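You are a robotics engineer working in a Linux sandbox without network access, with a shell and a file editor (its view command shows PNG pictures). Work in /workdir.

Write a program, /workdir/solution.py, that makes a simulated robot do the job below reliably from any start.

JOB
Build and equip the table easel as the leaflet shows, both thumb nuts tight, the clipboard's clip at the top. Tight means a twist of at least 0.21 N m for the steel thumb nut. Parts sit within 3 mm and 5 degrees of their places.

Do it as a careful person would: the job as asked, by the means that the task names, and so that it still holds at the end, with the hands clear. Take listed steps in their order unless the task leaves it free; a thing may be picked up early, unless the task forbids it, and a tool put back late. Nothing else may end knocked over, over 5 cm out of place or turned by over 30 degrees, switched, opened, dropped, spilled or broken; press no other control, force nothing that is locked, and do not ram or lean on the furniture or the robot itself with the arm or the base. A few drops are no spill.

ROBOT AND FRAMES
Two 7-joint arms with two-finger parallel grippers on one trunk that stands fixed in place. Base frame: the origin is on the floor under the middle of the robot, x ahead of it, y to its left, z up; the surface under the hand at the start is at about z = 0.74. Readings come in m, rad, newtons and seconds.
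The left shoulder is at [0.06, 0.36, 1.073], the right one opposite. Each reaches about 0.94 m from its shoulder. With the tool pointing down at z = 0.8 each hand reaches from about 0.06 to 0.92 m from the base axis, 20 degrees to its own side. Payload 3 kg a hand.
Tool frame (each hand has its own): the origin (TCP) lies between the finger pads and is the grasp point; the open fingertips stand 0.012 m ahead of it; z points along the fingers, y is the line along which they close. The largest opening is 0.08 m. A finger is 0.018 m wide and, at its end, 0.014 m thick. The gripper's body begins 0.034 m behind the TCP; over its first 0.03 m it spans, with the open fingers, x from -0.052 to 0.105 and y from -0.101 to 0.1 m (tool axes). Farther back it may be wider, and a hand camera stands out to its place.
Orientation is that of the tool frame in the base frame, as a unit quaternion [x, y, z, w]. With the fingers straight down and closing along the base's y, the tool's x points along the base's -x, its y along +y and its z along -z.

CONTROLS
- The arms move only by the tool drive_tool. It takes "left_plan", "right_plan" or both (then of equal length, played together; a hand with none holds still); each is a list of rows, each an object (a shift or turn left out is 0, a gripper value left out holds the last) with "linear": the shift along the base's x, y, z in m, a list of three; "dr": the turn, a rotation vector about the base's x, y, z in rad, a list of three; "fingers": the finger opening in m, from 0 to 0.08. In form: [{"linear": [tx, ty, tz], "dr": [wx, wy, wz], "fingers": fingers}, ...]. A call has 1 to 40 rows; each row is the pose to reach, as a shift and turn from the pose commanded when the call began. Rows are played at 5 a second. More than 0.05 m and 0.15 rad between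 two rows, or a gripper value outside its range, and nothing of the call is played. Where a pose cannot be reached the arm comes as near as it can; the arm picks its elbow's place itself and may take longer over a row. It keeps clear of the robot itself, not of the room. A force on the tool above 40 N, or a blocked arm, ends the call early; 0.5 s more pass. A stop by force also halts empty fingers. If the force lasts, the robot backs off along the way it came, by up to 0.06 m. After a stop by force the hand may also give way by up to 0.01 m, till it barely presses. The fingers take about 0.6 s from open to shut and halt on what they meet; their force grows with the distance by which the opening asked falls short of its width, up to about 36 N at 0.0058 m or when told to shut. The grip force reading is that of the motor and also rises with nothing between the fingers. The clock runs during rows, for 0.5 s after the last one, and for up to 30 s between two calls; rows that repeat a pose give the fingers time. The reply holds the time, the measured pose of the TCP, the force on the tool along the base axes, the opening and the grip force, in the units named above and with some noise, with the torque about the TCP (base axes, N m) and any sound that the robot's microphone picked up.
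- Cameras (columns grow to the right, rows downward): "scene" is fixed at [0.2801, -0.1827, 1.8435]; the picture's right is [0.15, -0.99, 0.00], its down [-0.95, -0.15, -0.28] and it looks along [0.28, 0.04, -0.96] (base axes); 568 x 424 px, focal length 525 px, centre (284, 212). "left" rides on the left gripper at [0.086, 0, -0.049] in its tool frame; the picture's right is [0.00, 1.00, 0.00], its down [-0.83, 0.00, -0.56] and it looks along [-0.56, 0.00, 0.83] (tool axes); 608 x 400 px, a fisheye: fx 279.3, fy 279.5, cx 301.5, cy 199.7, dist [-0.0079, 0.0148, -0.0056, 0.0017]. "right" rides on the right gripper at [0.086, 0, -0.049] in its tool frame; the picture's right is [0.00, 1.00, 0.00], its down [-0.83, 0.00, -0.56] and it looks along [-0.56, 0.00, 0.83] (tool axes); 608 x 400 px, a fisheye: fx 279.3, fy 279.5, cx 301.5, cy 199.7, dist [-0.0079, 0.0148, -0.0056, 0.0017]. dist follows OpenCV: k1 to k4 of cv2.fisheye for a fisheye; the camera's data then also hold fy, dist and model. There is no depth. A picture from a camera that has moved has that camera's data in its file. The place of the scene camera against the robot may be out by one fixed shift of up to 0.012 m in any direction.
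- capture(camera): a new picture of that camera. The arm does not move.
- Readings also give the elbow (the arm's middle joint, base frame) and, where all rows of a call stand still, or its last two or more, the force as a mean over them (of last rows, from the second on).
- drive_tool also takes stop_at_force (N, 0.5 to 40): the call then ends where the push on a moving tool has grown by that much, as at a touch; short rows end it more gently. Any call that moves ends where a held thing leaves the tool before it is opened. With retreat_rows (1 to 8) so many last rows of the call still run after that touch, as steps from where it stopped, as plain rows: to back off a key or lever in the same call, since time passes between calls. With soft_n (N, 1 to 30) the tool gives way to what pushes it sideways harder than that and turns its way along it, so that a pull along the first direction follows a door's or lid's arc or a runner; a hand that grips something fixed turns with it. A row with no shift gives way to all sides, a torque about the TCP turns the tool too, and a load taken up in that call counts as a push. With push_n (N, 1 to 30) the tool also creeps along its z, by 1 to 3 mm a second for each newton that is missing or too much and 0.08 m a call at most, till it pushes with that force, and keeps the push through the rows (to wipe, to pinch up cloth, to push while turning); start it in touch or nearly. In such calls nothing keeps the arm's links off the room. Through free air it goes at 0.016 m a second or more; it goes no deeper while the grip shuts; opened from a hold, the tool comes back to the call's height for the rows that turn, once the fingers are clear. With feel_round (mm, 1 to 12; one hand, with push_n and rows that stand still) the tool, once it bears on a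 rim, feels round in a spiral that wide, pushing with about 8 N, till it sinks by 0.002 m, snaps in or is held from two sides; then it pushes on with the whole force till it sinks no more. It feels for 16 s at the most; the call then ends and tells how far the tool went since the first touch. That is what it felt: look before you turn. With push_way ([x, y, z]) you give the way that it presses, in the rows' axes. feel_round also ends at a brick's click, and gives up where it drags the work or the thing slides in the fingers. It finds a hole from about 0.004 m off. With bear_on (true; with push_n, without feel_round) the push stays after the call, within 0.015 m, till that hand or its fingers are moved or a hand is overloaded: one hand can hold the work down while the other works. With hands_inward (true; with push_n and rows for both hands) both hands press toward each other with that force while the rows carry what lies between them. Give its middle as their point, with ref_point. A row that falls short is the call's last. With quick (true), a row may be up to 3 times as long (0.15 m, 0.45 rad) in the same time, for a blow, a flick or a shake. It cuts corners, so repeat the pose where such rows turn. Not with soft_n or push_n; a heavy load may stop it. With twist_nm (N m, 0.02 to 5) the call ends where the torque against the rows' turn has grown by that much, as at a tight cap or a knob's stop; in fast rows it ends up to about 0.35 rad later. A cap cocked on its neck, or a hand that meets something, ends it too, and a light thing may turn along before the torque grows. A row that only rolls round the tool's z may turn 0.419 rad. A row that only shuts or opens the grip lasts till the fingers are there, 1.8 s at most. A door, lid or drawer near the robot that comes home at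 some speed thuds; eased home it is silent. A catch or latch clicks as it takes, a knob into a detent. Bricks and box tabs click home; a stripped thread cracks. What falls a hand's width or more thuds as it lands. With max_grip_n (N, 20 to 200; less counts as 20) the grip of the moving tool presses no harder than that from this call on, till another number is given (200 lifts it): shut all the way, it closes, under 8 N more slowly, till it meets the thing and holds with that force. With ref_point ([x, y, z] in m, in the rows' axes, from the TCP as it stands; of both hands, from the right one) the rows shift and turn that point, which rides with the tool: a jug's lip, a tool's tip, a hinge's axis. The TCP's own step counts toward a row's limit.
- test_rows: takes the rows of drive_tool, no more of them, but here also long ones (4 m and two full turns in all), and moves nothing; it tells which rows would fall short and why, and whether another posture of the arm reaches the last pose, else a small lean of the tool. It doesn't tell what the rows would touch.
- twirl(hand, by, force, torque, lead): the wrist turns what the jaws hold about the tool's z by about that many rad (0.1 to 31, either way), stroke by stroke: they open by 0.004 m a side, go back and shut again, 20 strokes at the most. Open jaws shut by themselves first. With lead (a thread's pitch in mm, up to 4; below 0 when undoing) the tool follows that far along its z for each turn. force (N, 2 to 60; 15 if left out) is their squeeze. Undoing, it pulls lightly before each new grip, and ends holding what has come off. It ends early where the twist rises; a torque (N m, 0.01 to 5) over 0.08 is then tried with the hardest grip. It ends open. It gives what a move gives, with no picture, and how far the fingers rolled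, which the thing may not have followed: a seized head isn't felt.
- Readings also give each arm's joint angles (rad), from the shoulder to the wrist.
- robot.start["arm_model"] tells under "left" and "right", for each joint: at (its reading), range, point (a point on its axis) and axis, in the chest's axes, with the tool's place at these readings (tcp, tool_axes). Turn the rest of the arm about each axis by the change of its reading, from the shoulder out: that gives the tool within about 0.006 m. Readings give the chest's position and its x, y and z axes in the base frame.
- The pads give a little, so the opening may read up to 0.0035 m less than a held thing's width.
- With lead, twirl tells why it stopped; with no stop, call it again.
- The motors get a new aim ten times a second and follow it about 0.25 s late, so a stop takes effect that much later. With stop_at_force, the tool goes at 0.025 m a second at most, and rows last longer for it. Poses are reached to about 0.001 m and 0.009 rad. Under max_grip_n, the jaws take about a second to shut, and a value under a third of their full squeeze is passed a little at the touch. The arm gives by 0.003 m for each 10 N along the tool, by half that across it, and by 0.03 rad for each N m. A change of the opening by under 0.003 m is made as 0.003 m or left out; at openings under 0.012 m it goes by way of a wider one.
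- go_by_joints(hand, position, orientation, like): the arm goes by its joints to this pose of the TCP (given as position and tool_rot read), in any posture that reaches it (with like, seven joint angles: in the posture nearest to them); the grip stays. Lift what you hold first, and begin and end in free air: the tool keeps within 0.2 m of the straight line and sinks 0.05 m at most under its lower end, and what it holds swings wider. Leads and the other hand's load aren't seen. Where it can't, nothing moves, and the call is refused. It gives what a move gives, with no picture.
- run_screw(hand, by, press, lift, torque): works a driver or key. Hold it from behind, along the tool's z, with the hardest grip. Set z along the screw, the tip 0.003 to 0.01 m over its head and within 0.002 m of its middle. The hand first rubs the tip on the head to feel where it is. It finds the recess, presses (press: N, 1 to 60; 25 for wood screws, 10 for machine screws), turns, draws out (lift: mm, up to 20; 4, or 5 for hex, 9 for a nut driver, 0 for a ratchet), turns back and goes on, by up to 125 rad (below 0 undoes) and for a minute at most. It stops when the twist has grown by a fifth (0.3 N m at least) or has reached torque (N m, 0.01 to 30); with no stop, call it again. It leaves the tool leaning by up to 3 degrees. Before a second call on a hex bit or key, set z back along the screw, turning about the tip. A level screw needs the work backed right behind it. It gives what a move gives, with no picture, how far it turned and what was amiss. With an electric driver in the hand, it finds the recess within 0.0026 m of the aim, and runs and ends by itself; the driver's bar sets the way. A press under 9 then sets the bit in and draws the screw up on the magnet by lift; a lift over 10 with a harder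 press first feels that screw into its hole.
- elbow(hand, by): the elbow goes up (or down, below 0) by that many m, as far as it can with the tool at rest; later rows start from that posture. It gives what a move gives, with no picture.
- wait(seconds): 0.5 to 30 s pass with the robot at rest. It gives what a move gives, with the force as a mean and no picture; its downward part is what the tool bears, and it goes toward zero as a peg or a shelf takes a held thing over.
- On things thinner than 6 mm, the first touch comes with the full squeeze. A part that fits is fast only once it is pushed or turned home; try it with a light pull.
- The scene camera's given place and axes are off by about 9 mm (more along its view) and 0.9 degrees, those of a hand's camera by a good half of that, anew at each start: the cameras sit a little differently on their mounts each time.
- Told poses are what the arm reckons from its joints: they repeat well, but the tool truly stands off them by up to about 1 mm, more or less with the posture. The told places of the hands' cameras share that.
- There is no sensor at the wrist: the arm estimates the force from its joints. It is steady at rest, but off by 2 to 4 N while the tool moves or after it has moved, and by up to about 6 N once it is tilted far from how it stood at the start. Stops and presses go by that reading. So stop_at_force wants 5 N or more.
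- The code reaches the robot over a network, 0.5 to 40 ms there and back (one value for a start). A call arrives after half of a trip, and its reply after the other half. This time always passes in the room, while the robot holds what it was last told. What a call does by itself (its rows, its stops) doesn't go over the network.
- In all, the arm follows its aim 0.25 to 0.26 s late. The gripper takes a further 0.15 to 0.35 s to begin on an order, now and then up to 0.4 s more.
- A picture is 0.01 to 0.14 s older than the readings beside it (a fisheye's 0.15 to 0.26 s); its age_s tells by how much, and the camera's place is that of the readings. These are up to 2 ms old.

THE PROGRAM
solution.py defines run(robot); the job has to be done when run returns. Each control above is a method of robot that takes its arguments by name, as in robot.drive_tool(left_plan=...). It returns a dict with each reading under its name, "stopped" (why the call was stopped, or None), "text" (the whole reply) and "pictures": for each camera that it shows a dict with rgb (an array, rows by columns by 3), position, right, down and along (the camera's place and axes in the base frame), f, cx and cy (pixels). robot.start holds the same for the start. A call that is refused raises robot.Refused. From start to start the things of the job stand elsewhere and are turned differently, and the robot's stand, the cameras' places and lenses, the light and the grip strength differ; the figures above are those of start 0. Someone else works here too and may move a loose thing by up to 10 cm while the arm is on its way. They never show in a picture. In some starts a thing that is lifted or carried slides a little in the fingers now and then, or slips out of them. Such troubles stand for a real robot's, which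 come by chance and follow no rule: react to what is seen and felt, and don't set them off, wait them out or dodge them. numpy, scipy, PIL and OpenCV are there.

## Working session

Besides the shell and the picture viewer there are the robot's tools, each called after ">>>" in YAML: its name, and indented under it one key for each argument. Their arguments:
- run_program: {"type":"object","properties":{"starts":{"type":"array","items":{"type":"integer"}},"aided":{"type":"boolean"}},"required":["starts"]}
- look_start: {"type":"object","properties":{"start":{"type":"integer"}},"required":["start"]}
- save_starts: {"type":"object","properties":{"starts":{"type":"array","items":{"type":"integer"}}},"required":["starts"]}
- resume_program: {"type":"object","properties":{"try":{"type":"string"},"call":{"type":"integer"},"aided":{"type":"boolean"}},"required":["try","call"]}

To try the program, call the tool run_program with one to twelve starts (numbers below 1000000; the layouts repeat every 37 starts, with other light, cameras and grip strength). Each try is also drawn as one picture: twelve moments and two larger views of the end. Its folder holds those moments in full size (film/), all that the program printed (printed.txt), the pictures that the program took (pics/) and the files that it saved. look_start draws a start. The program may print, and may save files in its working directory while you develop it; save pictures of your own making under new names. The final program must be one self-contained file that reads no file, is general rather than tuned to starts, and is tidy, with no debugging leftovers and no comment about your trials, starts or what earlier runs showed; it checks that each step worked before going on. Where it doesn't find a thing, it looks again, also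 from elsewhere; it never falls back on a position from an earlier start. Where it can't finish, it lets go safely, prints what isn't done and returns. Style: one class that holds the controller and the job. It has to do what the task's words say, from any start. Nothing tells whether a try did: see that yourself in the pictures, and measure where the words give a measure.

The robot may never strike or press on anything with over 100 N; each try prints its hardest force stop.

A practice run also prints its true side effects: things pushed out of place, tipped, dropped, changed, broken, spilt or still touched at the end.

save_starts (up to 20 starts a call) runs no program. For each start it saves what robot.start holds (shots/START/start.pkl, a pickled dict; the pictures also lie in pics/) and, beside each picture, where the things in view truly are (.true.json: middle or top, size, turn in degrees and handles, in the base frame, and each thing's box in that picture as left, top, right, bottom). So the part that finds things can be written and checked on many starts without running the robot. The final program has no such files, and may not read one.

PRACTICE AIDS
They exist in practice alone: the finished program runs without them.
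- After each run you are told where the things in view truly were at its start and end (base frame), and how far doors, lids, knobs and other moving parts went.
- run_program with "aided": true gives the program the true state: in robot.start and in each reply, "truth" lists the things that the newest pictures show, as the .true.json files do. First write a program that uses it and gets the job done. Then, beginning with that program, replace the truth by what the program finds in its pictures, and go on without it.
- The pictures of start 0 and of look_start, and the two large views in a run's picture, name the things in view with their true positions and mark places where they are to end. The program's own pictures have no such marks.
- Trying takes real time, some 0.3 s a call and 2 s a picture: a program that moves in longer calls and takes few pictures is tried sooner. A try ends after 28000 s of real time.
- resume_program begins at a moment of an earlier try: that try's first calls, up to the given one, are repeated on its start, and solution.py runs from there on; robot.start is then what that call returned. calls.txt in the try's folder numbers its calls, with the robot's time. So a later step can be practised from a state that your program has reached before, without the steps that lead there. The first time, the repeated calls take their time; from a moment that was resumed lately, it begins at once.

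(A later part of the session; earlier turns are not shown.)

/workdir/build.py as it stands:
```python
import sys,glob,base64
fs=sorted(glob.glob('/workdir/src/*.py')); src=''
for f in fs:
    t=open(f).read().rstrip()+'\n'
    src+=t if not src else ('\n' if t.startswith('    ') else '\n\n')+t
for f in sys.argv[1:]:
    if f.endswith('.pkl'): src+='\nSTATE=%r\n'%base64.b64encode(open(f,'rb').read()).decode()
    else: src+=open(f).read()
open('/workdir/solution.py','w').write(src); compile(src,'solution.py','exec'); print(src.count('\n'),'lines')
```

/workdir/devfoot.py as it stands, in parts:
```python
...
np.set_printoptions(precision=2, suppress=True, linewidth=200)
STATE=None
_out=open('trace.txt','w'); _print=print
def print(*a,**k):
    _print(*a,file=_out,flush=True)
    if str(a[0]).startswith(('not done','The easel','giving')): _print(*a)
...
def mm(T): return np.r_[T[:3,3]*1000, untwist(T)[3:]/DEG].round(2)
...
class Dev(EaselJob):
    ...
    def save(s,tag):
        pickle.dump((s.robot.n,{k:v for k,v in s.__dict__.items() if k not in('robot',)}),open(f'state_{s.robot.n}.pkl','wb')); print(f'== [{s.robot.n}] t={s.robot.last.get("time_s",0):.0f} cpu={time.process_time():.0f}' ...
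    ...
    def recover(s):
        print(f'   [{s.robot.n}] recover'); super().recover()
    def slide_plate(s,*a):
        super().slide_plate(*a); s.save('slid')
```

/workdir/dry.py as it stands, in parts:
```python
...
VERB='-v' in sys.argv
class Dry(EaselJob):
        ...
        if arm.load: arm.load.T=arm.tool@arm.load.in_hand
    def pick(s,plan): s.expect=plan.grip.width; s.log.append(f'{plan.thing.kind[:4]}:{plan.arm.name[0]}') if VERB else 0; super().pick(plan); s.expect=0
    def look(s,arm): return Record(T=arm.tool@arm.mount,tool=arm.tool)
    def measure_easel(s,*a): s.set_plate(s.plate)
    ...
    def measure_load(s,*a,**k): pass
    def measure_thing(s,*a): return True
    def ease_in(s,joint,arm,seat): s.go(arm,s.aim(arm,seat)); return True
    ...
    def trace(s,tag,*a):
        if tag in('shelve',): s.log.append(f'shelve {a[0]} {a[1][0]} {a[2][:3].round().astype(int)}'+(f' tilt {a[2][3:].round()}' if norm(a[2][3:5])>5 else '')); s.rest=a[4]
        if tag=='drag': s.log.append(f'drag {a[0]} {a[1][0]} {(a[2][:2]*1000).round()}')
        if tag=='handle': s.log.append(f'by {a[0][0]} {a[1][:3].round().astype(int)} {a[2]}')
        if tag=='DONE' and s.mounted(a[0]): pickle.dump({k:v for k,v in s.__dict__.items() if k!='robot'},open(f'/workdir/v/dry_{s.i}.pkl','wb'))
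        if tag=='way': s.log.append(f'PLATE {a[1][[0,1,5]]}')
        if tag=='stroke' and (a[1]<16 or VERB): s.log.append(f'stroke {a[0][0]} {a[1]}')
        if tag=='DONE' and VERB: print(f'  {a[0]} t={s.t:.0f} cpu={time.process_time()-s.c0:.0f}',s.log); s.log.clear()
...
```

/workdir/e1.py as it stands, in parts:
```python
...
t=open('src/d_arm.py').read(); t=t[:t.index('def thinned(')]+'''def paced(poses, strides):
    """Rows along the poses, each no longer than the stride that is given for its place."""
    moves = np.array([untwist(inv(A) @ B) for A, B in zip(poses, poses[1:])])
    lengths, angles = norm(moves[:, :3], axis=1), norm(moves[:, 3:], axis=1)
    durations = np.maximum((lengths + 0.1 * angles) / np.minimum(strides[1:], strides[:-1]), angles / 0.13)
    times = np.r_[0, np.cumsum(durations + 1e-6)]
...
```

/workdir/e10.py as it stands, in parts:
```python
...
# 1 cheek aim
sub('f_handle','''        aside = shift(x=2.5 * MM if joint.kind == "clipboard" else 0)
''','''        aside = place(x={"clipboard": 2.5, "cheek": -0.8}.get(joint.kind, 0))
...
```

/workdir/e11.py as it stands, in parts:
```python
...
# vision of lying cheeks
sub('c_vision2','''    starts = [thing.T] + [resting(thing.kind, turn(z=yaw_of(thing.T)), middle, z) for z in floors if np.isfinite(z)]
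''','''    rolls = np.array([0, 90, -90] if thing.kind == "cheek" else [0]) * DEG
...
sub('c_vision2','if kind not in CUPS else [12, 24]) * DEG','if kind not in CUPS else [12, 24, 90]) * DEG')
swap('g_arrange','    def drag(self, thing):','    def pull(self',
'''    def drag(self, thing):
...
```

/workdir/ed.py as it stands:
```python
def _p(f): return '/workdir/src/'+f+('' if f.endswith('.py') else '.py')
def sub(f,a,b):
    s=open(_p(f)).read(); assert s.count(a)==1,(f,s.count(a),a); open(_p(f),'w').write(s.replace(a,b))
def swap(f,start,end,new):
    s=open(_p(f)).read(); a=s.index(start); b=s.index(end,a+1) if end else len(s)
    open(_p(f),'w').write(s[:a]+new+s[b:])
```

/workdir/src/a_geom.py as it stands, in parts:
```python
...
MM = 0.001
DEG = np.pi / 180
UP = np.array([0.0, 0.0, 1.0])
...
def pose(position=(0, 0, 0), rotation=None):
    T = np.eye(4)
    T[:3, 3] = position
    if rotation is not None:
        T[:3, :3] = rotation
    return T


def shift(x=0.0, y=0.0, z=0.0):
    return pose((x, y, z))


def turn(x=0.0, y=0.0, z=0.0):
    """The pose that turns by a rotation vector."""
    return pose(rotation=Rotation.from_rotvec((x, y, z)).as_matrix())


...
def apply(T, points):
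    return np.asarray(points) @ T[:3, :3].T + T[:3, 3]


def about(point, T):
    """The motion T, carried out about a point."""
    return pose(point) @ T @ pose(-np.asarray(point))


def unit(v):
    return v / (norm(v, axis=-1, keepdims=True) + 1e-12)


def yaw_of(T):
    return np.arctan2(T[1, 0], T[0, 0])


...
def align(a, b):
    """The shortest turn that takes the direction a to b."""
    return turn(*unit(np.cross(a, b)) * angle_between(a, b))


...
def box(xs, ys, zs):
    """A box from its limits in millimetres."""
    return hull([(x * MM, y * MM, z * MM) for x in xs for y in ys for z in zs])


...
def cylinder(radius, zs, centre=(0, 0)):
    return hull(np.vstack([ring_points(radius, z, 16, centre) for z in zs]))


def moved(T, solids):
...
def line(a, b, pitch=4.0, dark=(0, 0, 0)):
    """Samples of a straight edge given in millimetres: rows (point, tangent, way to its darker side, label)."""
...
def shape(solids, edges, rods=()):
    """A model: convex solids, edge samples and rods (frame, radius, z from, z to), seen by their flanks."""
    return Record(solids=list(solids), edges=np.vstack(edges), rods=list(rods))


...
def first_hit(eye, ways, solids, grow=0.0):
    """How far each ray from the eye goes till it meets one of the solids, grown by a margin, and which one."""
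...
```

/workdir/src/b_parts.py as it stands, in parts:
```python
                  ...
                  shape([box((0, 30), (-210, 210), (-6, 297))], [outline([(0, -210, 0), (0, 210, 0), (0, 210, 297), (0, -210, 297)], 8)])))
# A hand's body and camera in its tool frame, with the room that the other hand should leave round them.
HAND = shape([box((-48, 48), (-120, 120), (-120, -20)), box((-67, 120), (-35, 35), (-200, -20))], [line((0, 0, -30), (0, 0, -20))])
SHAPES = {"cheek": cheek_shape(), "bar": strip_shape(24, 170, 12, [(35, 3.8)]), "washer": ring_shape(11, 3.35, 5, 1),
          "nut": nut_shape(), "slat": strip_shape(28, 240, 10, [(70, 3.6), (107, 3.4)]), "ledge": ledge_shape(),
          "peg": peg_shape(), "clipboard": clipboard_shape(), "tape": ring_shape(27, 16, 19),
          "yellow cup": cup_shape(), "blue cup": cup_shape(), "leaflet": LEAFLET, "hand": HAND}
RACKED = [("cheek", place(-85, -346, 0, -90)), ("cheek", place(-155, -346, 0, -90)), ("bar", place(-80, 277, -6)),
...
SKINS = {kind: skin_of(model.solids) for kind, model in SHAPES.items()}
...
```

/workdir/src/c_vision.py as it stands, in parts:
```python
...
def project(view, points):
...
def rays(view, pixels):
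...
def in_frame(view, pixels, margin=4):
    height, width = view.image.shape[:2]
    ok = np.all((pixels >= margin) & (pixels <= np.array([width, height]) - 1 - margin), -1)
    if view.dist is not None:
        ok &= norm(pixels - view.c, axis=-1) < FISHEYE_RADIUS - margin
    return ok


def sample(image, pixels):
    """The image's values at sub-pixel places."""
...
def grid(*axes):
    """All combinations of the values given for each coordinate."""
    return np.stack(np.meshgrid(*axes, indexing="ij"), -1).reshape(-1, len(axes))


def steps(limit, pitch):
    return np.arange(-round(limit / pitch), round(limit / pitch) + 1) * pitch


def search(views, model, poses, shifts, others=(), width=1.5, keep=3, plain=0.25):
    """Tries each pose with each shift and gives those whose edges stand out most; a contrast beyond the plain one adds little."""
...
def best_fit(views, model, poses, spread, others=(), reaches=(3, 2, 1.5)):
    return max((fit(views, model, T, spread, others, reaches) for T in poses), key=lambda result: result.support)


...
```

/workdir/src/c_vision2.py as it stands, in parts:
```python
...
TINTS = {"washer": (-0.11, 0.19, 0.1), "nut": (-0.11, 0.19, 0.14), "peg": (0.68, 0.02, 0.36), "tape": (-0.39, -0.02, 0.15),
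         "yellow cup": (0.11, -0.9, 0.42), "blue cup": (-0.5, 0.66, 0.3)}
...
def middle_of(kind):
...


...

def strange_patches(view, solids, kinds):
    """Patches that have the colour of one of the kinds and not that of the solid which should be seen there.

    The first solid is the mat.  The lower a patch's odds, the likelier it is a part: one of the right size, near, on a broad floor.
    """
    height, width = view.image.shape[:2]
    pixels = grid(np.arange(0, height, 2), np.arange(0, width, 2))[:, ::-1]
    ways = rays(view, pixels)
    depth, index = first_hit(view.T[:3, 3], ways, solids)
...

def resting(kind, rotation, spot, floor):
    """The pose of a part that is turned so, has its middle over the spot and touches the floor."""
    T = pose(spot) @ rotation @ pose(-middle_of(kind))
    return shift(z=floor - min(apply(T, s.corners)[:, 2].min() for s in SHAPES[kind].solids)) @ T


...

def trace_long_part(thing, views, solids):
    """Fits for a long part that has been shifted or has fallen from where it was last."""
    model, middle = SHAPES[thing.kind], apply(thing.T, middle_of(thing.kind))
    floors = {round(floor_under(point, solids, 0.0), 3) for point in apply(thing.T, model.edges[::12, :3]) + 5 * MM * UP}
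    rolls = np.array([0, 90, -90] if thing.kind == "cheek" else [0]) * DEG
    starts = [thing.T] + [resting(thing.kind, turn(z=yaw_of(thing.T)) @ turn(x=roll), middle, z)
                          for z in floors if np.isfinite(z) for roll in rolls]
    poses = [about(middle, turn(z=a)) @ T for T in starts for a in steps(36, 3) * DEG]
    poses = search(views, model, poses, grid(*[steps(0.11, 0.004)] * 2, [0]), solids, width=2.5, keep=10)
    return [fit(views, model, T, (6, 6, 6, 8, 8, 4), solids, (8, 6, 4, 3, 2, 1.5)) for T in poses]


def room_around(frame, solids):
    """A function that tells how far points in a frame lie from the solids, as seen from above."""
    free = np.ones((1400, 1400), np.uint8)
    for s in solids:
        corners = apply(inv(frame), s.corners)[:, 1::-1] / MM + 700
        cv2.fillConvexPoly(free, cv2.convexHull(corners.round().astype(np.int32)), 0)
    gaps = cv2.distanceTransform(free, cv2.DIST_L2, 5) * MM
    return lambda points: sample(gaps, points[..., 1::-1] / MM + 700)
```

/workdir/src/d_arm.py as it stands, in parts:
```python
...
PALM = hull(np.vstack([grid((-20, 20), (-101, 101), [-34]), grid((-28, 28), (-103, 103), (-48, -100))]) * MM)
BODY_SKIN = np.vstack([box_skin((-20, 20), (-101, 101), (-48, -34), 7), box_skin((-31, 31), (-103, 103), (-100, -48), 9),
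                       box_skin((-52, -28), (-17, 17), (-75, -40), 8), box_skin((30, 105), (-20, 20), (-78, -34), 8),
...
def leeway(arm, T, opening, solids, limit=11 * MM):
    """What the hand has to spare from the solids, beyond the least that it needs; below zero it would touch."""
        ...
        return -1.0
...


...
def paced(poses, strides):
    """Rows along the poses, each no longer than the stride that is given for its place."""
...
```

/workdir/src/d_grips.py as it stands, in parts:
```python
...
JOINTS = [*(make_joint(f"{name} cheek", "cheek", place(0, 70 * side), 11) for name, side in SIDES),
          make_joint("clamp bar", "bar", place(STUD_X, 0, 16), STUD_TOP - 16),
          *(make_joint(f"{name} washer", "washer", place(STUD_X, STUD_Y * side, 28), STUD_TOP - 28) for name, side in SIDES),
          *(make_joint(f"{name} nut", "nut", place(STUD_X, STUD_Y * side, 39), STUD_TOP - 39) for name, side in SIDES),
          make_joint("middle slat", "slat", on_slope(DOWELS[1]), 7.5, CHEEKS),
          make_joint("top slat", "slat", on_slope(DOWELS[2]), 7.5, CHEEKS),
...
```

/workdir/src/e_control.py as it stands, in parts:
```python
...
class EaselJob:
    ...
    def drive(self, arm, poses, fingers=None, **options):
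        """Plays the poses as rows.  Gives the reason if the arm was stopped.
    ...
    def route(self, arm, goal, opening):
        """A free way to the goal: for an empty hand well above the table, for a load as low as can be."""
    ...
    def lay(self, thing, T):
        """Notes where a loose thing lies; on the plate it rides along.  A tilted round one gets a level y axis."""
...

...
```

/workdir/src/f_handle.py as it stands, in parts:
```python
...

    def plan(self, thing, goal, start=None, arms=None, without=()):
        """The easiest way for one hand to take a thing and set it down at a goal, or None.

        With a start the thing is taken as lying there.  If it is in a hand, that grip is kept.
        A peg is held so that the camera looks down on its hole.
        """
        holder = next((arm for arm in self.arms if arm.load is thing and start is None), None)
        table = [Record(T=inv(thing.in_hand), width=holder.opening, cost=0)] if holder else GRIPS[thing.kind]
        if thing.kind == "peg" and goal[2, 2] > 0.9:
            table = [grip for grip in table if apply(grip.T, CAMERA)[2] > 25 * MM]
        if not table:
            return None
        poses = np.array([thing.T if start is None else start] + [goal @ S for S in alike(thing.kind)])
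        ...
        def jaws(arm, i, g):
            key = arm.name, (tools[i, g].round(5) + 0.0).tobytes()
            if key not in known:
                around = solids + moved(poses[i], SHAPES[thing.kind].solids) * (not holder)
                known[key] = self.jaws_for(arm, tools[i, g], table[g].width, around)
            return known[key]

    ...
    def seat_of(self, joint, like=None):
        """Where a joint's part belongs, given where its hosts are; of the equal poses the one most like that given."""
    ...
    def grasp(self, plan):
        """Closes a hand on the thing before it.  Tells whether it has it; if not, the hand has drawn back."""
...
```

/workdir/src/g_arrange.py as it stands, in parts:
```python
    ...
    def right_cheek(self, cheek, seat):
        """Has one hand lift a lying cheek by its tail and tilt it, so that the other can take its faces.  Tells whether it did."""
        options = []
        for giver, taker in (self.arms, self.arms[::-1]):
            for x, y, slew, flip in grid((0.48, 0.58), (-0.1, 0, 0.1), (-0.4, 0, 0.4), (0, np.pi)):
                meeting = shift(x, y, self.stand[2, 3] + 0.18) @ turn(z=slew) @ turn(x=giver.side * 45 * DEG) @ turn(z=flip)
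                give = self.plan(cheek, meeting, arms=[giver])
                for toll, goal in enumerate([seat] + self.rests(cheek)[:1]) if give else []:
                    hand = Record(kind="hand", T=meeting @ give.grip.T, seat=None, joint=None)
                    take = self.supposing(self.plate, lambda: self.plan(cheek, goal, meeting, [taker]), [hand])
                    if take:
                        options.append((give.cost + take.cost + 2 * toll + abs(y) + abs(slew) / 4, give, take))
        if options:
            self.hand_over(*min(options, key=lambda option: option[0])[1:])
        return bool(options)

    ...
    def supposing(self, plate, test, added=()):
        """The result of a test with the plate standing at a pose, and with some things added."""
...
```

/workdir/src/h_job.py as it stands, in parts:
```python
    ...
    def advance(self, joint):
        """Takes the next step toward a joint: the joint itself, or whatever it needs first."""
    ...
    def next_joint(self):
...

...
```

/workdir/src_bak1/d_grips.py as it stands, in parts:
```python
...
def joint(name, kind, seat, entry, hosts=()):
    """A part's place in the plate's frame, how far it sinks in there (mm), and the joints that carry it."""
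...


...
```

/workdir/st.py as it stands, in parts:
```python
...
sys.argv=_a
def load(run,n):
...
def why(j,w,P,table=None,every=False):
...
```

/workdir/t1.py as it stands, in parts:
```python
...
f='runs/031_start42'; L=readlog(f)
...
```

```bash
cd /workdir && cat > e12.py <<'EOF'
from ed import *
swap('c_vision2','def strange_patches(view, solids, kinds):','def resting(',
'''def compare(view, solids):
    """For every second pixel: the solid that should be seen there, its colour and whether that is strange for the solid.

    The first solid is the mat.  Broad solids are the flat floors.
    """
    height, width = view.image.shape[:2]
    pixels = grid(np.arange(0, height, 2), np.arange(0, width, 2))[:, ::-1]
    ways = rays(view, pixels)
    depth, index = first_hit(view.T[:3, 3], ways, solids)
    valid = in_frame(view, pixels) & (depth < 0.45) & np.isinf(first_hit(view.T[:3, 3], ways, view.blinds, 2 * MM)[0])
    red, green, blue = np.log(view.image[::2, ::2] + 8).transpose(2, 0, 1)
    glare = green - cv2.medianBlur((green * 40).astype(np.uint8), 31) / 40
    colours = np.stack([red - green, blue - green, 0.2 * glare], -1).reshape(-1, 3)
    mat = valid & (index == 0)
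    colours[:, :2] -= np.median(colours[mat, :2], 0) if mat.sum() > 500 else (0.19, -0.34)
    strange = np.zeros(len(pixels), np.float32)
    for i in np.unique(index[valid]):
        here = valid & (index == i)
        strange[here] = norm(colours[here] - np.median(colours[here], 0), axis=1)
    broad = np.array([s.radius > 0.19 and np.ptp(s.corners[:, 2]) < 0.05 for s in solids])
    return Record(size=green.shape, ways=ways, depth=depth, valid=valid, tints=colours[:, :2], broad=valid & broad[index],
                  strange=cv2.morphologyEx(strange.reshape(green.shape), cv2.MORPH_OPEN, np.ones((3, 3))).ravel())


def strange_patches(view, solids, kinds):
    """Patches that have the colour of one of the kinds and not that of the solid which should be seen there.

    The lower a patch's odds, the likelier it is a part: one of the right size, near, on a broad floor.
    """
    seen, patches = compare(view, solids), []
    for kind in kinds:
        mask = (seen.strange > 0.06) & (norm(seen.tints - TINTS[kind][:2], axis=1) < TINTS[kind][2])
        mask = cv2.morphologyEx(mask.reshape(seen.size).astype(np.uint8), cv2.MORPH_CLOSE, np.ones((3, 3)))
        count, labels = cv2.connectedComponents(mask)
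        usual = (SHAPES[kind].solids[0].radius * 1.4) ** 2
        for label in range(1, count):
            here = (labels.ravel() == label) & seen.valid
            depth, ways = seen.depth[here], seen.ways[here]
            area = np.sum((2 * depth / view.f[0]) ** 2)
            if 0.2 < area / usual < 6:
                way = unit(ways.mean(0))
                level = np.median(view.T[2, 3] + depth * ways[:, 2]) + min(middle_of(kind)[2], 20 * MM)
                spot = view.T[:3, 3] + way * (level - view.T[2, 3]) / min(way[2], -0.1)
                odds = abs(np.log(area / usual)) + 3 * np.median(depth) + 1 - np.mean(seen.broad[here])
                patches.append(Record(kind=kind, spot=spot, odds=odds))
    return patches


''')
swap('c_vision2','def trace_long_part(','def room_around(',
'''def relief(solids, centre):
    """A function that gives the height of the solids at points near a centre."""
    eye, offsets = centre + 50 * UP, steps(0.3, 3 * MM)
    ways = unit(grid(offsets, offsets, [-50]))
    heights = np.maximum(eye[2] + first_hit(eye, ways, solids)[0] * ways[:, 2], centre[2] - 0.3).reshape(len(offsets), -1)
    heights = ndimage.maximum_filter(heights, 3).astype(np.float32)
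    return lambda points: sample(heights, (points - centre + 0.3)[..., 1::-1] / (3 * MM))


def landings(thing, views, solids):
    """Poses near the last one in which a long part would rest on the solids, the best at covering strange colours first."""
    middle, skin = apply(thing.T, middle_of(thing.kind)), SKINS[thing.kind] - middle_of(thing.kind)
    ground, places = relief(solids, middle), middle * (1, 1, 0) + grid(*[steps(0.128, 0.008)] * 2, [0])
    signs = [(np.clip(seen.strange / 0.08 - 1, -1.0 * seen.broad, 1) * seen.valid).astype(np.float32).reshape(seen.size)
             for seen in (compare(view, solids) for view in views)]
    found = []
    for roll, yaw in grid([0, 90, -90] if thing.kind == "cheek" else [0], yaw_of(thing.T) / DEG + steps(54, 6)) * DEG:
        T = turn(z=yaw) @ turn(x=roll)
        points, slopes = apply(T, skin[::1 + len(skin) // 120]), apply(turn(z=yaw), grid(*[steps(0.42, 0.07)] * 2, [0]))
        rises = (slopes @ points.T).astype(np.float32)
        heights = (ground(places[:, None] + points)[:, None] - (rises + points[:, 2].astype(np.float32))).max(2)
        middles, best = places + heights.min(1)[:, None] * UP, heights.argmin(1)
        cloud = middles[:, None] + 0.85 * (points + rises[best, :, None] * UP)
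        score = sum(sample(sign, project(view, cloud) / 2).sum(1) for sign, view in zip(signs, views))
        i = score.argmax()
        found.append((score[i], pose(middles[i]) @ align(UP, unit(UP - slopes[best[i]])) @ T @ pose(-middle_of(thing.kind))))
    return [T for _, T in sorted(found, key=lambda item: -item[0])]


def trace_long_part(thing, views, solids):
    """Fits for a long part that has been shifted, has sunk onto its pins or has fallen from where it was last."""
    model, fits = SHAPES[thing.kind], []
    for T in landings(thing, views, solids)[:6] + [shift(z=-depth) @ thing.T for depth in np.arange(0, 0.04, 0.008)]:
        poses = [about(apply(T, middle_of(thing.kind)), turn(z=a)) @ T for a in steps(6, 2) * DEG]
        poses = search(views, model, poses, grid(*[steps(0.021, 0.003)] * 2, [0]), solids, width=2.5, keep=2)
        fits.append(best_fit(views, model, poses, (6, 6, 6, 8, 8, 4), solids, (8, 6, 4, 3, 2, 1.5)))
    return fits


''')
EOF
python e12.py; python t1.py
```

```text
[ -52.6 -178.1   42.    -0.2    0.4  -54.4]
[{'name': 'easel cheek', 'centre': [0.678, -0.311, 0.77], 'size': [0.012, 0.22, 0.095], 'yaw': -16.0, 'tilt': 90, 'foot_top_z': [0.764, 0.777]}, {'name': 'easel cheek', 'centre': [0.52, -0.385, 0.802], 'size': [0.012, 0.22, 0.095], 'yaw': -180.0, 'tilt': 0, 'foot_top_z': [0.754, 0.849]}]
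(66,) cpu 3.787561383
   0.97 90 [ -34.2 -295.     5.2  -80.7   45.4  -45. ] [ 678.69 -311.9   769.3 ]
   0.97 90 [ -34.2 -295.     5.1  -80.6   45.4  -45. ] [ 678.71 -311.89  769.22]
   0.46 104 [ -67.9 -164.1    9.     0.4   -2.4  -59.4] [ 612.12 -199.97  809.83]
   0.4 77 [ -71.  -156.7   23.8    0.7   -0.9  -53.2] [ 610.7  -192.64  824.32]
(74,) cpu 3.3037717630000003
   0.88 127 [ -34.6 -295.     4.9  -81.    45.6  -44.9] [ 678.29 -311.86  768.78]
   0.43 76 [   6.3 -266.6   18.8   91.9  -33.8  -26.6] [ 668.49 -329.01  778.93]
   0.36 89 [ -68.2 -166.    24.8    0.5   -2.2  -54. ] [ 612.71 -201.52  825.58]
   0.32 79 [ -61.1 -178.3   36.9   -0.7   -2.1  -59.4] [ 619.43 -213.69  837.7 ]
(66, 74) cpu 4.833882543
   0.92 218 [ -34.2 -295.     5.2  -80.8   45.5  -44.9] [ 678.7  -311.86  769.23]
   0.92 218 [ -34.2 -295.     5.2  -80.8   45.5  -44.9] [ 678.7  -311.86  769.25]
   0.92 218 [ -34.2 -295.     5.2  -80.8   45.5  -44.9] [ 678.7  -311.86  769.23]
   0.42 114 [   4.2 -263.1    9.2   84.3  -29.1  -29.7] [ 666.44 -325.64  774.5 ]
```

```bash
cd /workdir && python - <<'EOF'
s=open('dry.py').read()
s=s.replace("""    def pick(s,plan): s.expect=plan.grip.width; s.log.append(f'{plan.thing.kind[:4]}:{plan.arm.name[0]}') if VERB else 0; super().pick(plan); s.expect=0
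""","""    def grasp(s,plan): s.expect=plan.grip.width; s.log.append(f'{plan.thing.kind[:4]}:{plan.arm.name[0]}') if VERB else 0; r=super().grasp(plan); s.expect=0; return r
    def check_place(s,thing,arm): s.lay(thing,thing.T)
""").replace("def measure_thing(s,*a): return True","def measure_thing(s,*a,**k): return True").replace("        if tag=='drag'","        if tag=='handover': s.log.append(f'handover {a}')\n        if tag=='drag'")
open('dry.py','w').write(s)
EOF
cat > t2.py <<'EOF'
from st import *
import dry
j=load('031_start42',53); T=pickle.load(open('v/lying42.pkl','rb'))
ch=max((t for t in j.things if t.kind=='cheek'),key=lambda t:t.T[0,3]); j.lay(ch,T)
for a in j.arms: a.aimed=a.tool
j.restored=[]
for k in range(4):
    t0=time.process_time(); jt=j.next_joint(); j.advance(jt); print(jt.name,round(time.process_time()-t0,1),j.log,[a.load and a.load.kind for a in j.arms]); j.log.clear()
EOF
python t2.py
```

```text
left cheek 6.6 [] [None, None]Traceback (most recent call last):
  File "/workdir/t2.py", line 8, in <module>
    t0=time.process_time(); jt=j.next_joint(); j.advance(jt); print(jt.name,round(time.process_time()-t0,1),j.log,[a.load and a.load.kind for a in j.arms]); j.log.clear()
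                                               ~~~~~~~~~^^^^
  File "all", line 2228, in advance
  File "all", line 2074, in bring_in_reach
RuntimeError: the right cheek is out of reach wherever the plate stands
```

```bash
cd /workdir && cat > t2.py <<'EOF'
from st import *
import dry
j=load('031_start42',53); T=pickle.load(open('v/lying42.pkl','rb'))
ch=max((t for t in j.things if t.kind=='cheek'),key=lambda t:t.T[0,3]); j.lay(ch,T)
for a in j.arms: a.aimed=a.tool
j.restored=[]
for k in range(4):
    t0=time.process_time(); jt=j.next_joint()
    print(jt.name,[ (t.kind,mm(inv(j.stand)@t.T),t.joint and t.joint.name) for t in j.things if t.kind=='cheek'], j.plan(ch,j.seat_of(jt),j.seat_of(jt)) is not None)
    j.advance(jt); print(jt.name,round(time.process_time()-t0,1),j.log,[a.load and a.load.kind for a in j.arms]); j.log.clear()
EOF
python t2.py 2>&1 | head; grep -n "state_53" -r runs/031_start42/trace.txt
```

```text
left cheek [('cheek', array([ -34.2, -295. ,    5.2,  -80.8,   45.5,  -44.9]), None), ('cheek', array([-155., -346.,    0.,    0.,    0.,  -90.]), None)] True
left cheek 6.3 [] [None, None]
right cheek [('cheek', array([ -34.2, -295. ,    5.2,  -80.8,   45.5,  -44.9]), None), ('cheek', array([-0., 70.,  0.,  0.,  0., -0.]), 'left cheek')] True
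Traceback (most recent call last):
  File "/workdir/t2.py", line 10, in <module>
    j.advance(jt); print(jt.name,round(time.process_time()-t0,1),j.log,[a.load and a.load.kind for a in j.arms]); j.log.clear()
    ~~~~~~~~~^^^^
  File "all", line 2228, in advance
  File "all", line 2074, in bring_in_reach
RuntimeError: the right cheek is out of reach wherever the plate stands
```

```bash
cd /workdir && cat > t2.py <<'EOF'
from st import *
import dry
j=load('031_start42',53); T=pickle.load(open('v/lying42.pkl','rb'))
ch=max((t for t in j.things if t.kind=='cheek'),key=lambda t:t.T[0,3]); j.lay(ch,T)
for a in j.arms: a.aimed=a.tool
j.restored=[]
print(j.plan(ch,ch.T))
why(j,ch,ch.T,every=True)
EOF
python t2.py 2>&1 | head -40
```

```text
namespace(cost=np.float64(1.10016893418943), thing=namespace(kind='cheek', T=array([[ 0.53,  0.  ,  0.85,  0.64],
       [-0.85,  0.01,  0.53, -0.32],
       [-0.01, -1.  ,  0.01,  0.77],
       [ 0.  ,  0.  ,  0.  ,  1.  ]]), seat=None, joint=None), arm=namespace(name='right', side=-1, shoulder=array([ 0.06, -0.36,  1.07]), load=None, parked=True, tool=array([[-1.  ,  0.  ,  0.  ,  0.62],
       [ 0.  ,  1.  , -0.01, -0.53],
       [-0.  , -0.01, -1.  ,  0.98],
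       [ 0.  ,  0.  ,  0.  ,  1.  ]]), opening=0.0799, force=array([ 0.9, -1.4,  2.5]), moment=array([0.2 , 0.19, 0.1 ]), joints=array([-0.14,  0.21, -0.15,  2.04,  0.04,  0.89, -0.32]), aimed=array([[-1.  ,  0.  ,  0.  ,  0.62],
       [ 0.  ,  1.  , -0.01, -0.53],
       [-0.  , -0.01, -1.  ,  0.98],
       [ 0.  ,  0.  ,  0.  ,  1.  ]]), mount=array([[ 0.  , -0.83, -0.56,  0.08],
       [ 1.  , -0.  ,  0.  ,  0.  ],
       [-0.  , -0.56,  0.83, -0.05],
       [ 0.  ,  0.  ,  0.  ,  1.  ]])), grip=namespace(T=array([[-1.  ,  0.  ,  0.  ,  0.1 ],
       [ 0.  ,  0.  ,  1.  , -0.01],
       [ 0.  ,  1.  , -0.  ,  0.01],
       [ 0.  ,  0.  ,  0.  ,  1.  ]]), force=36, width=0.0157, cost=np.float64(1.0)), goal=array([[ 0.53,  0.  ,  0.85,  0.64],
       [-0.85,  0.01,  0.53, -0.32],
       [-0.01, -1.  ,  0.01,  0.77],
       [ 0.  ,  0.  ,  0.  ,  1.  ]]), jaws=0.0317, release=0.0317)
  right 108 axis [ 0.27 -0.41 -0.87] cam [-0.46  0.74 -0.49] in part [ 0.5   0.87 -0.  ] strain inf st 0.542 bend 0.46 roll 2.74 sw 1.10 None lee -8.7
  right 109 axis [ 0.18 -0.28 -0.94] cam [-0.5   0.8  -0.33] in part [ 0.34  0.94 -0.  ] strain 0.59 st 0.541 bend 0.42 roll 2.38 sw 0.72 None lee -2.8
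  right 110 axis [ 0.09 -0.13 -0.99] cam [-0.52  0.84 -0.16] in part [ 0.17  0.98 -0.  ] strain 0.09 st 0.546 bend 0.46 roll 1.99 sw 0.29 0.0317 lee 0.8
  right 111 axis [ 0.    0.01 -1.  ] cam [-0.53  0.85  0.01] in part [ 0.  1. -0.] strain 0.0 st 0.562 bend 0.60 roll 1.71 sw 0.02 0.0317 lee 0.8
  right 112 axis [-0.09  0.16 -0.98] cam [-0.52  0.83  0.18] in part [-0.17  0.98 -0.  ] strain 0.0 st 0.584 bend 0.78 roll 1.54 sw 0.22 0.0317 lee 0.8
  right 113 axis [-0.18  0.3  -0.94] cam [-0.5   0.79  0.35] in part [-0.34  0.94 -0.  ] strain 0.0 st 0.609 bend 0.98 roll 1.44 sw 0.34 0.0317 lee 0.8
  right 114 axis [-0.26  0.44 -0.86] cam [-0.46  0.73  0.51] in part [-0.5   0.87 -0.  ] strain 0.0 st 0.635 bend 1.19 roll 1.39 sw 0.43 0.0317 lee 0.8
  right 115 axis [-0.26  0.44 -0.86] cam [ 0.46 -0.73 -0.51] in part [-0.5   0.87 -0.  ] strain 0.0 st 0.635 bend 1.19 roll -1.76 sw 0.43 None lee -3.6
  right 116 axis [-0.18  0.3  -0.94] cam [ 0.5  -0.79 -0.35] in part [-0.34  0.94 -0.  ] strain 0.0 st 0.609 bend 0.98 roll -1.70 sw 0.34 0.0317 lee 0.8
  right 117 axis [-0.09  0.16 -0.98] cam [ 0.52 -0.83 -0.18] in part [-0.17  0.98 -0.  ] strain 0.0 st 0.584 bend 0.78 roll -1.60 sw 0.22 0.0317 lee 0.8
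  right 118 axis [ 0.    0.01 -1.  ] cam [ 0.53 -0.85 -0.01] in part [ 0.  1. -0.] strain 0.0 st 0.562 bend 0.60 roll -1.43 sw 0.02 0.0317 lee 0.8
  right 119 axis [ 0.09 -0.13 -0.99] cam [ 0.52 -0.84  0.16] in part [ 0.17  0.98 -0.  ] strain 0.09 st 0.546 bend 0.46 roll -1.15 sw 0.29 0.0317 lee 0.8
  right 120 axis [ 0.18 -0.28 -0.94] cam [ 0.5  -0.8   0.33] in part [ 0.34  0.94 -0.  ] strain 0.2 st 0.541 bend 0.42 roll -0.76 sw 0.72 0.0317 lee 0.8
  right 121 axis [ 0.27 -0.41 -0.87] cam [ 0.46 -0.74  0.49] in part [ 0.5   0.87 -0.  ] strain 0.17 st 0.542 bend 0.46 roll -0.40 sw 1.10 0.0317 lee 0.8
```

```bash
cd /workdir && cat > t2.py <<'EOF'
from st import *
import dry
j=load('031_start42',53); T=pickle.load(open('v/lying42.pkl','rb'))
ch=max((t for t in j.things if t.kind=='cheek'),key=lambda t:t.T[0,3]); j.lay(ch,T)
for a in j.arms: a.aimed=a.tool
j.restored=[]; seat=j.seat_of(JOINTS[1])
for giver,taker in (j.arms,j.arms[::-1]):
  for x,y,slew,flip in grid((0.48,0.58),(-0.1,0.1),(-0.4,0,0.4),(0,np.pi)):
    M=shift(x,y,j.stand[2,3]+0.18)@turn(z=slew)@turn(x=giver.side*45*DEG)@turn(z=flip)
    g=j.plan(ch,M,arms=[giver]); t=j.plan(ch,seat,M,[taker])
    if g:
        hand=Record(kind='hand',T=M@g.grip.T,seat=None,joint=None)
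        t2=j.supposing(j.plate,lambda:j.plan(ch,seat,M,[taker]),[hand])
        print(giver.name,x,y,slew,round(flip),round(g.cost,1),mm(g.grip.T),t and round(t.cost,1),t2 and round(t2.cost,1), t and leeway(taker,M@t.grip.T,0.03,moved(hand.T,HAND.solids),0.03))
EOF
python t2.py 2>&1 | head -40
```

```text
right 0.48 -0.1 -0.4 0 2.0 [ 100.    -9.2    7.9   10.7 -122.  -122. ] 1.4 None 0.013187843699441794
right 0.48 -0.1 0.0 0 1.6 [100.   -7.8   7.9   0.  127.3 127.3] 2.2 None -1.0
right 0.48 -0.1 0.4 0 1.4 [100.   -7.8   7.9   0.  127.3 127.3] 4.9 None -1.0
right 0.48 0.1 -0.4 0 2.3 [ 100.    -9.2    7.9   10.7 -122.  -122. ] 1.3 None 0.013187843699441794
right 0.48 0.1 0.0 0 1.7 [100.   -7.8   7.9   0.  127.3 127.3] 1.7 None -1.0
right 0.48 0.1 0.4 0 1.4 [100.   -7.8   7.9   0.  127.3 127.3] 3.0 None -1.0
right 0.58 -0.1 -0.4 0 1.8 [ 100.    -9.2    7.9   10.7 -122.  -122. ] 1.3 None 0.013187843699441794
right 0.58 -0.1 0.0 0 1.5 [100.   -7.8   7.9   0.  127.3 127.3] 1.6 None -1.0
right 0.58 -0.1 0.4 0 1.4 [100.   -7.8   7.9   0.  127.3 127.3] 3.5 None -1.0
right 0.58 0.1 -0.4 0 1.8 [ 100.    -9.2    7.9   10.7 -122.  -122. ] 1.3 None 0.013187843699441905
right 0.58 0.1 0.0 0 1.5 [100.   -7.8   7.9   0.  127.3 127.3] 1.5 None -1.0
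right 0.58 0.1 0.4 0 1.7 [100.   -9.2   7.9  10.7 122.  122. ] 2.4 None -1.0
```

```bash
cd /workdir && cat > e13.py <<'EOF'
from ed import *
sub('b_parts',', "hand": HAND}','}')
sub('b_parts','''# A hand's body and camera in its tool frame, with the room that the other hand should leave round them.
HAND = shape([box((-48, 48), (-120, 120), (-120, -20)), box((-67, 120), (-35, 35), (-200, -20))], [line((0, 0, -30), (0, 0, -20))])
''','')
sub('d_arm','''BODY_SKIN = ''','''# A hand's body, wrist and camera with the room that the other hand leaves round them.
HAND_ROOM = [box((-46, 46), (-118, 118), (-115, -22)), box((-64, 117), (-29, 29), (-90, -26)), cylinder(70, (-300, -90))]
BODY_SKIN = ''')
sub('f_handle','arms=None, without=()):','arms=None, without=(), beside=()):')
sub('f_handle','''        With a start the thing is taken as lying there.  If it is in a hand, that grip is kept.
''','''        With a start the thing is taken as lying there, beside some more solids.  If it is in a hand, that grip is kept.
''')
sub('f_handle','''around = solids + moved(poses[i], SHAPES[thing.kind].solids) * (not holder)''','''around = solids + moved(poses[i], SHAPES[thing.kind].solids) * (not holder) + list(beside) * (i == 0)''')
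sub('g_arrange','''                    hand = Record(kind="hand", T=meeting @ give.grip.T, seat=None, joint=None)
                    take = self.supposing(self.plate, lambda: self.plan(cheek, goal, meeting, [taker]), [hand])
''','''                    take = self.plan(cheek, goal, meeting, [taker], beside=moved(meeting @ give.grip.T, HAND_ROOM))
''')
EOF
python e13.py
cat > t2.py <<'EOF'
from st import *
import dry
j=load('031_start42',53); T=pickle.load(open('v/lying42.pkl','rb'))
ch=max((t for t in j.things if t.kind=='cheek'),key=lambda t:t.T[0,3]); j.lay(ch,T)
for a in j.arms: a.aimed=a.tool
j.restored=[]
for k in range(4):
    t0=time.process_time(); jt=j.next_joint(); j.advance(jt); print(jt.name,round(time.process_time()-t0,1),j.log,[a.load and a.load.kind for a in j.arms]); j.log.clear()
EOF
python t2.py 2>&1 | head -40
```

```text
Traceback (most recent call last):
  File "/workdir/t2.py", line 8, in <module>
    t0=time.process_time(); jt=j.next_joint(); j.advance(jt); print(jt.name,round(time.process_time()-t0,1),j.log,[a.load and a.load.kind for a in j.arms]); j.log.clear()
                                               ~~~~~~~~~^^^^
  File "all", line 2215, in advance
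  File "all", line 2194, in direct
  File "all", line 2194, in <genexpr>
  File "all", line 1416, in plan
  File "all", line 1410, in jaws
TypeError: can't multiply sequence by non-int of type 'numpy.bool'
```

```bash
cd /workdir && python - <<'EOF'
from ed import *
sub('f_handle','list(beside) * (i == 0)','([] if i else list(beside))')
EOF
python t2.py 2>&1 | head -40
```

```text
left cheek 6.5 [] [None, None]
right cheek 9.1 ["handover ('right', array([580. , 100. , 943.9, -45. ,   0. ,   0. ]), array([100. ,  -7.8,   7.9,  90. ,   0. ,   0. ]), array([10. ,  0. , 55.2,  0. , -6. ,  0. ]))"] ['cheek', None]
right cheek 3.0 [] [None, None]
clamp bar 2.0 ['PLATE [-25.    0.    7.5]', 'by l [-55  70  30] 0.095'] [None, None]
```

```bash
cd /workdir && python - <<'EOF'
s=open('devfoot.py').read()
s=s.replace("""        print(f'   [{s.robot.n}] recover'); super().recover()
""","""        print(f'   [{s.robot.n}] recover'); super().recover(); s.save('recovered')
    def follow(s,arm,goal,fingers=None):
        if not hasattr(s,'drops'):
            s.rng=np.random.default_rng(int(s.robot.start['left_position'][0]*1e6)); s.drops={k:int(s.rng.integers(1,3 if k in('cheek','washer','nut','slat','peg') else 2)) for k in DROPS}
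        k=arm.load and arm.load.kind
        if k in s.drops and k in DROPS:
            s.drops[k]-=1
            if s.drops[k]==0:
                poses=[arm.tool]+s.route(arm,goal,arm.opening); rows=paced(poses,[0.012]*len(poses)); share=s.rng.uniform(0.15,1.0)
                s.drive(arm,rows[:max(1,int(len(rows)*share))])
                print(f'   [{s.robot.n}] INJECT drop {k} share {share:.2f} at',mm(inv(s.stand)@arm.load.T))
                s.robot.drive_tool(**{arm.name+'_plan':[{'fingers':min(0.08,arm.opening+0.008)}]*5})
                s.drive(arm,[arm.aimed]*4,0)
        super().follow(arm,goal,fingers)
""").replace("STATE=None\n","STATE=None; DROPS=()\n")
open('devfoot.py','w').write(s)
EOF
cat > xd.py <<'EOF'
DROPS=('cheek','bar','washer','nut','slat','ledge','peg','clipboard','tape','yellow cup','blue cup')
def run(robot):
    Dev(robot).run()
EOF
cat > xd2.py <<'EOF'
DROPS=('bar','washer','slat','ledge','peg','clipboard','tape','yellow cup','blue cup')
def run(robot):
    Dev(robot).run()
EOF
cat ev.sh pr.sh; cp -r src src_bak9; python build.py devfoot.py xd2.py runs/031_start42/state_53.pkl
```

```text
#!/bin/bash
# ev.sh RUN [from to]: main events
./pr.sh $1 ${2:-0} ${3:-99999} | grep "trouble\|shelve\|drag\|way \|felt\|SOUND\|giving\|REACH\|^== .*[kpre] TRUE\|^== .*nut" | sed 's/TRUE.*//; s/\[\[.*//; s/cpu=[0-9]* //; s/felt \(\[[^]]*\]\).*/felt \1/' | cut -c1-110 | uniq | tr '\n' ';' | sed 's/;== /; /g; s/  */ /g'; echo
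#!/bin/bash
# pr.sh RUN [from] [to] [all]
d=$(ls -d runs/$1 runs/$1* 2>/dev/null | head -1); f=$d/trace.txt; [ -f $f ] || f=$d/printed.txt
awk -v a=${2:-0} -v b=${3:-99999} '{ if (match($0,/\[[0-9]+\]/)) n=substr($0,RSTART+1,RLENGTH-2)+0; if (n>=a && n<=b) print }' $f | if [ -z "$4" ]; then grep -v '^   \[[0-9]*\] [a-z ]* sup \(0\.[789]\|1\.\)' | grep -v '\] \(error\|after\|turned\|seated\|sits\) '; else cat; fi | sed 's/; the commanded pose.*//; s/doubt.*//; s/  */ /g' | cut -c1-170
2401 lines
```

>>> resume_program:
  try: "031_start42"
  call: 53
  aided: true

```text
start 42: the program ran to its end; ended at 1329 s after 540 calls; force stops 0; side effects: none; picture: runs/032_start42/film.png
truly, at the start (base frame, m): black clamp bar middle [0.595, 0.25, 0.765], turned -90.0 degrees; lipped easel ledge middle [0.78, 0.25, 0.773], turned -90.0 degrees; easel cheek middle [0.59, -0.385, 0.802], turned -180.0 degrees; easel slat middle [0.655, 0.25, 0.764], turned -90.0 degrees; red stop peg middle [0.47, -0.205, 0.763], turned -12.0 degrees; nylon washer middle [0.538, 0.173, 0.751], turned -107.0 degrees; blue water cup middle [0.516, 0.399, 0.769], turned 81.0 degrees; easel cheek middle [0.52, -0.385, 0.802], turned -180.0 degrees; easel slat middle [0.716, 0.25, 0.764], turned -90.0 degrees; red stop peg middle [0.48, -0.277, 0.763], turned 151.0 degrees; nylon washer middle [0.483, 0.045, 0.751], turned -95.0 degrees; yellow water cup middle [0.515, 0.252, 0.772], turned -90.0 degrees; green low-tack tape middle [0.481, 0.155, 0.758], turned -92.0 degrees; sketch clipboard middle [0.72, -0.385, 0.771], turned -90.0 degrees; steel thumb nut middle [0.505, -0.035, 0.757], turned -90.0 degrees; steel thumb nut middle [0.514, -0.088, 0.757],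 turned -40.0 degrees
truly, at the end (base frame, m): black clamp bar middle [0.594, 0.269, 0.765], turned -81.0 degrees; lipped easel ledge middle [0.784, 0.284, 0.773], turned -77.0 degrees; easel cheek middle [0.741, -0.214, 0.76], turned 67.0 degrees; easel slat middle [0.659, 0.299, 0.764], turned -75.0 degrees; red stop peg middle [0.47, -0.205, 0.763], turned -12.0 degrees; nylon washer middle [0.538, 0.173, 0.751], turned -107.0 degrees; blue water cup middle [0.516, 0.4, 0.769], turned 81.0 degrees; easel cheek middle [0.52, -0.385, 0.802], turned -180.0 degrees; easel slat middle [0.72, 0.292, 0.764], turned -77.0 degrees; red stop peg middle [0.48, -0.277, 0.763], turned 151.0 degrees; nylon washer middle [0.483, 0.045, 0.751], turned -95.0 degrees; yellow water cup middle [0.515, 0.252, 0.772], turned -90.0 degrees; green low-tack tape middle [0.481, 0.155, 0.758], turned -92.0 degrees; sketch clipboard middle [0.72, -0.385, 0.771], turned -90.0 degrees; steel thumb nut middle [0.505, -0.035, 0.757], turned -90.0 degrees; steel thumb nut middle [0.514, -0.088, 0.757], turned -40.0 degrees
giving up: a step failed too often
not done: left cheek, right cheek, clamp bar, left washer, right washer, left nut, right nut, middle slat, top slat, ledge, left peg, right peg, clipboard, tape, yellow cup, blue cup
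```

```bash
cd /workdir; ./pr.sh 032_start42 0 200 | head -70
```

```text
 [62] drive_tool stopped: stopped in row 38 (right hand): the held thing left the tool
trouble: the cheek slipped out of the fingers
 [63] recover
== [64] t=154 cpu=8 recovered
trouble: not found: cheek
 [121] recover
== [122] t=284 cpu=48 recovered
trouble: not found: cheek
 [179] recover
== [180] t=418 cpu=92 recovered
trouble: not found: cheek
```

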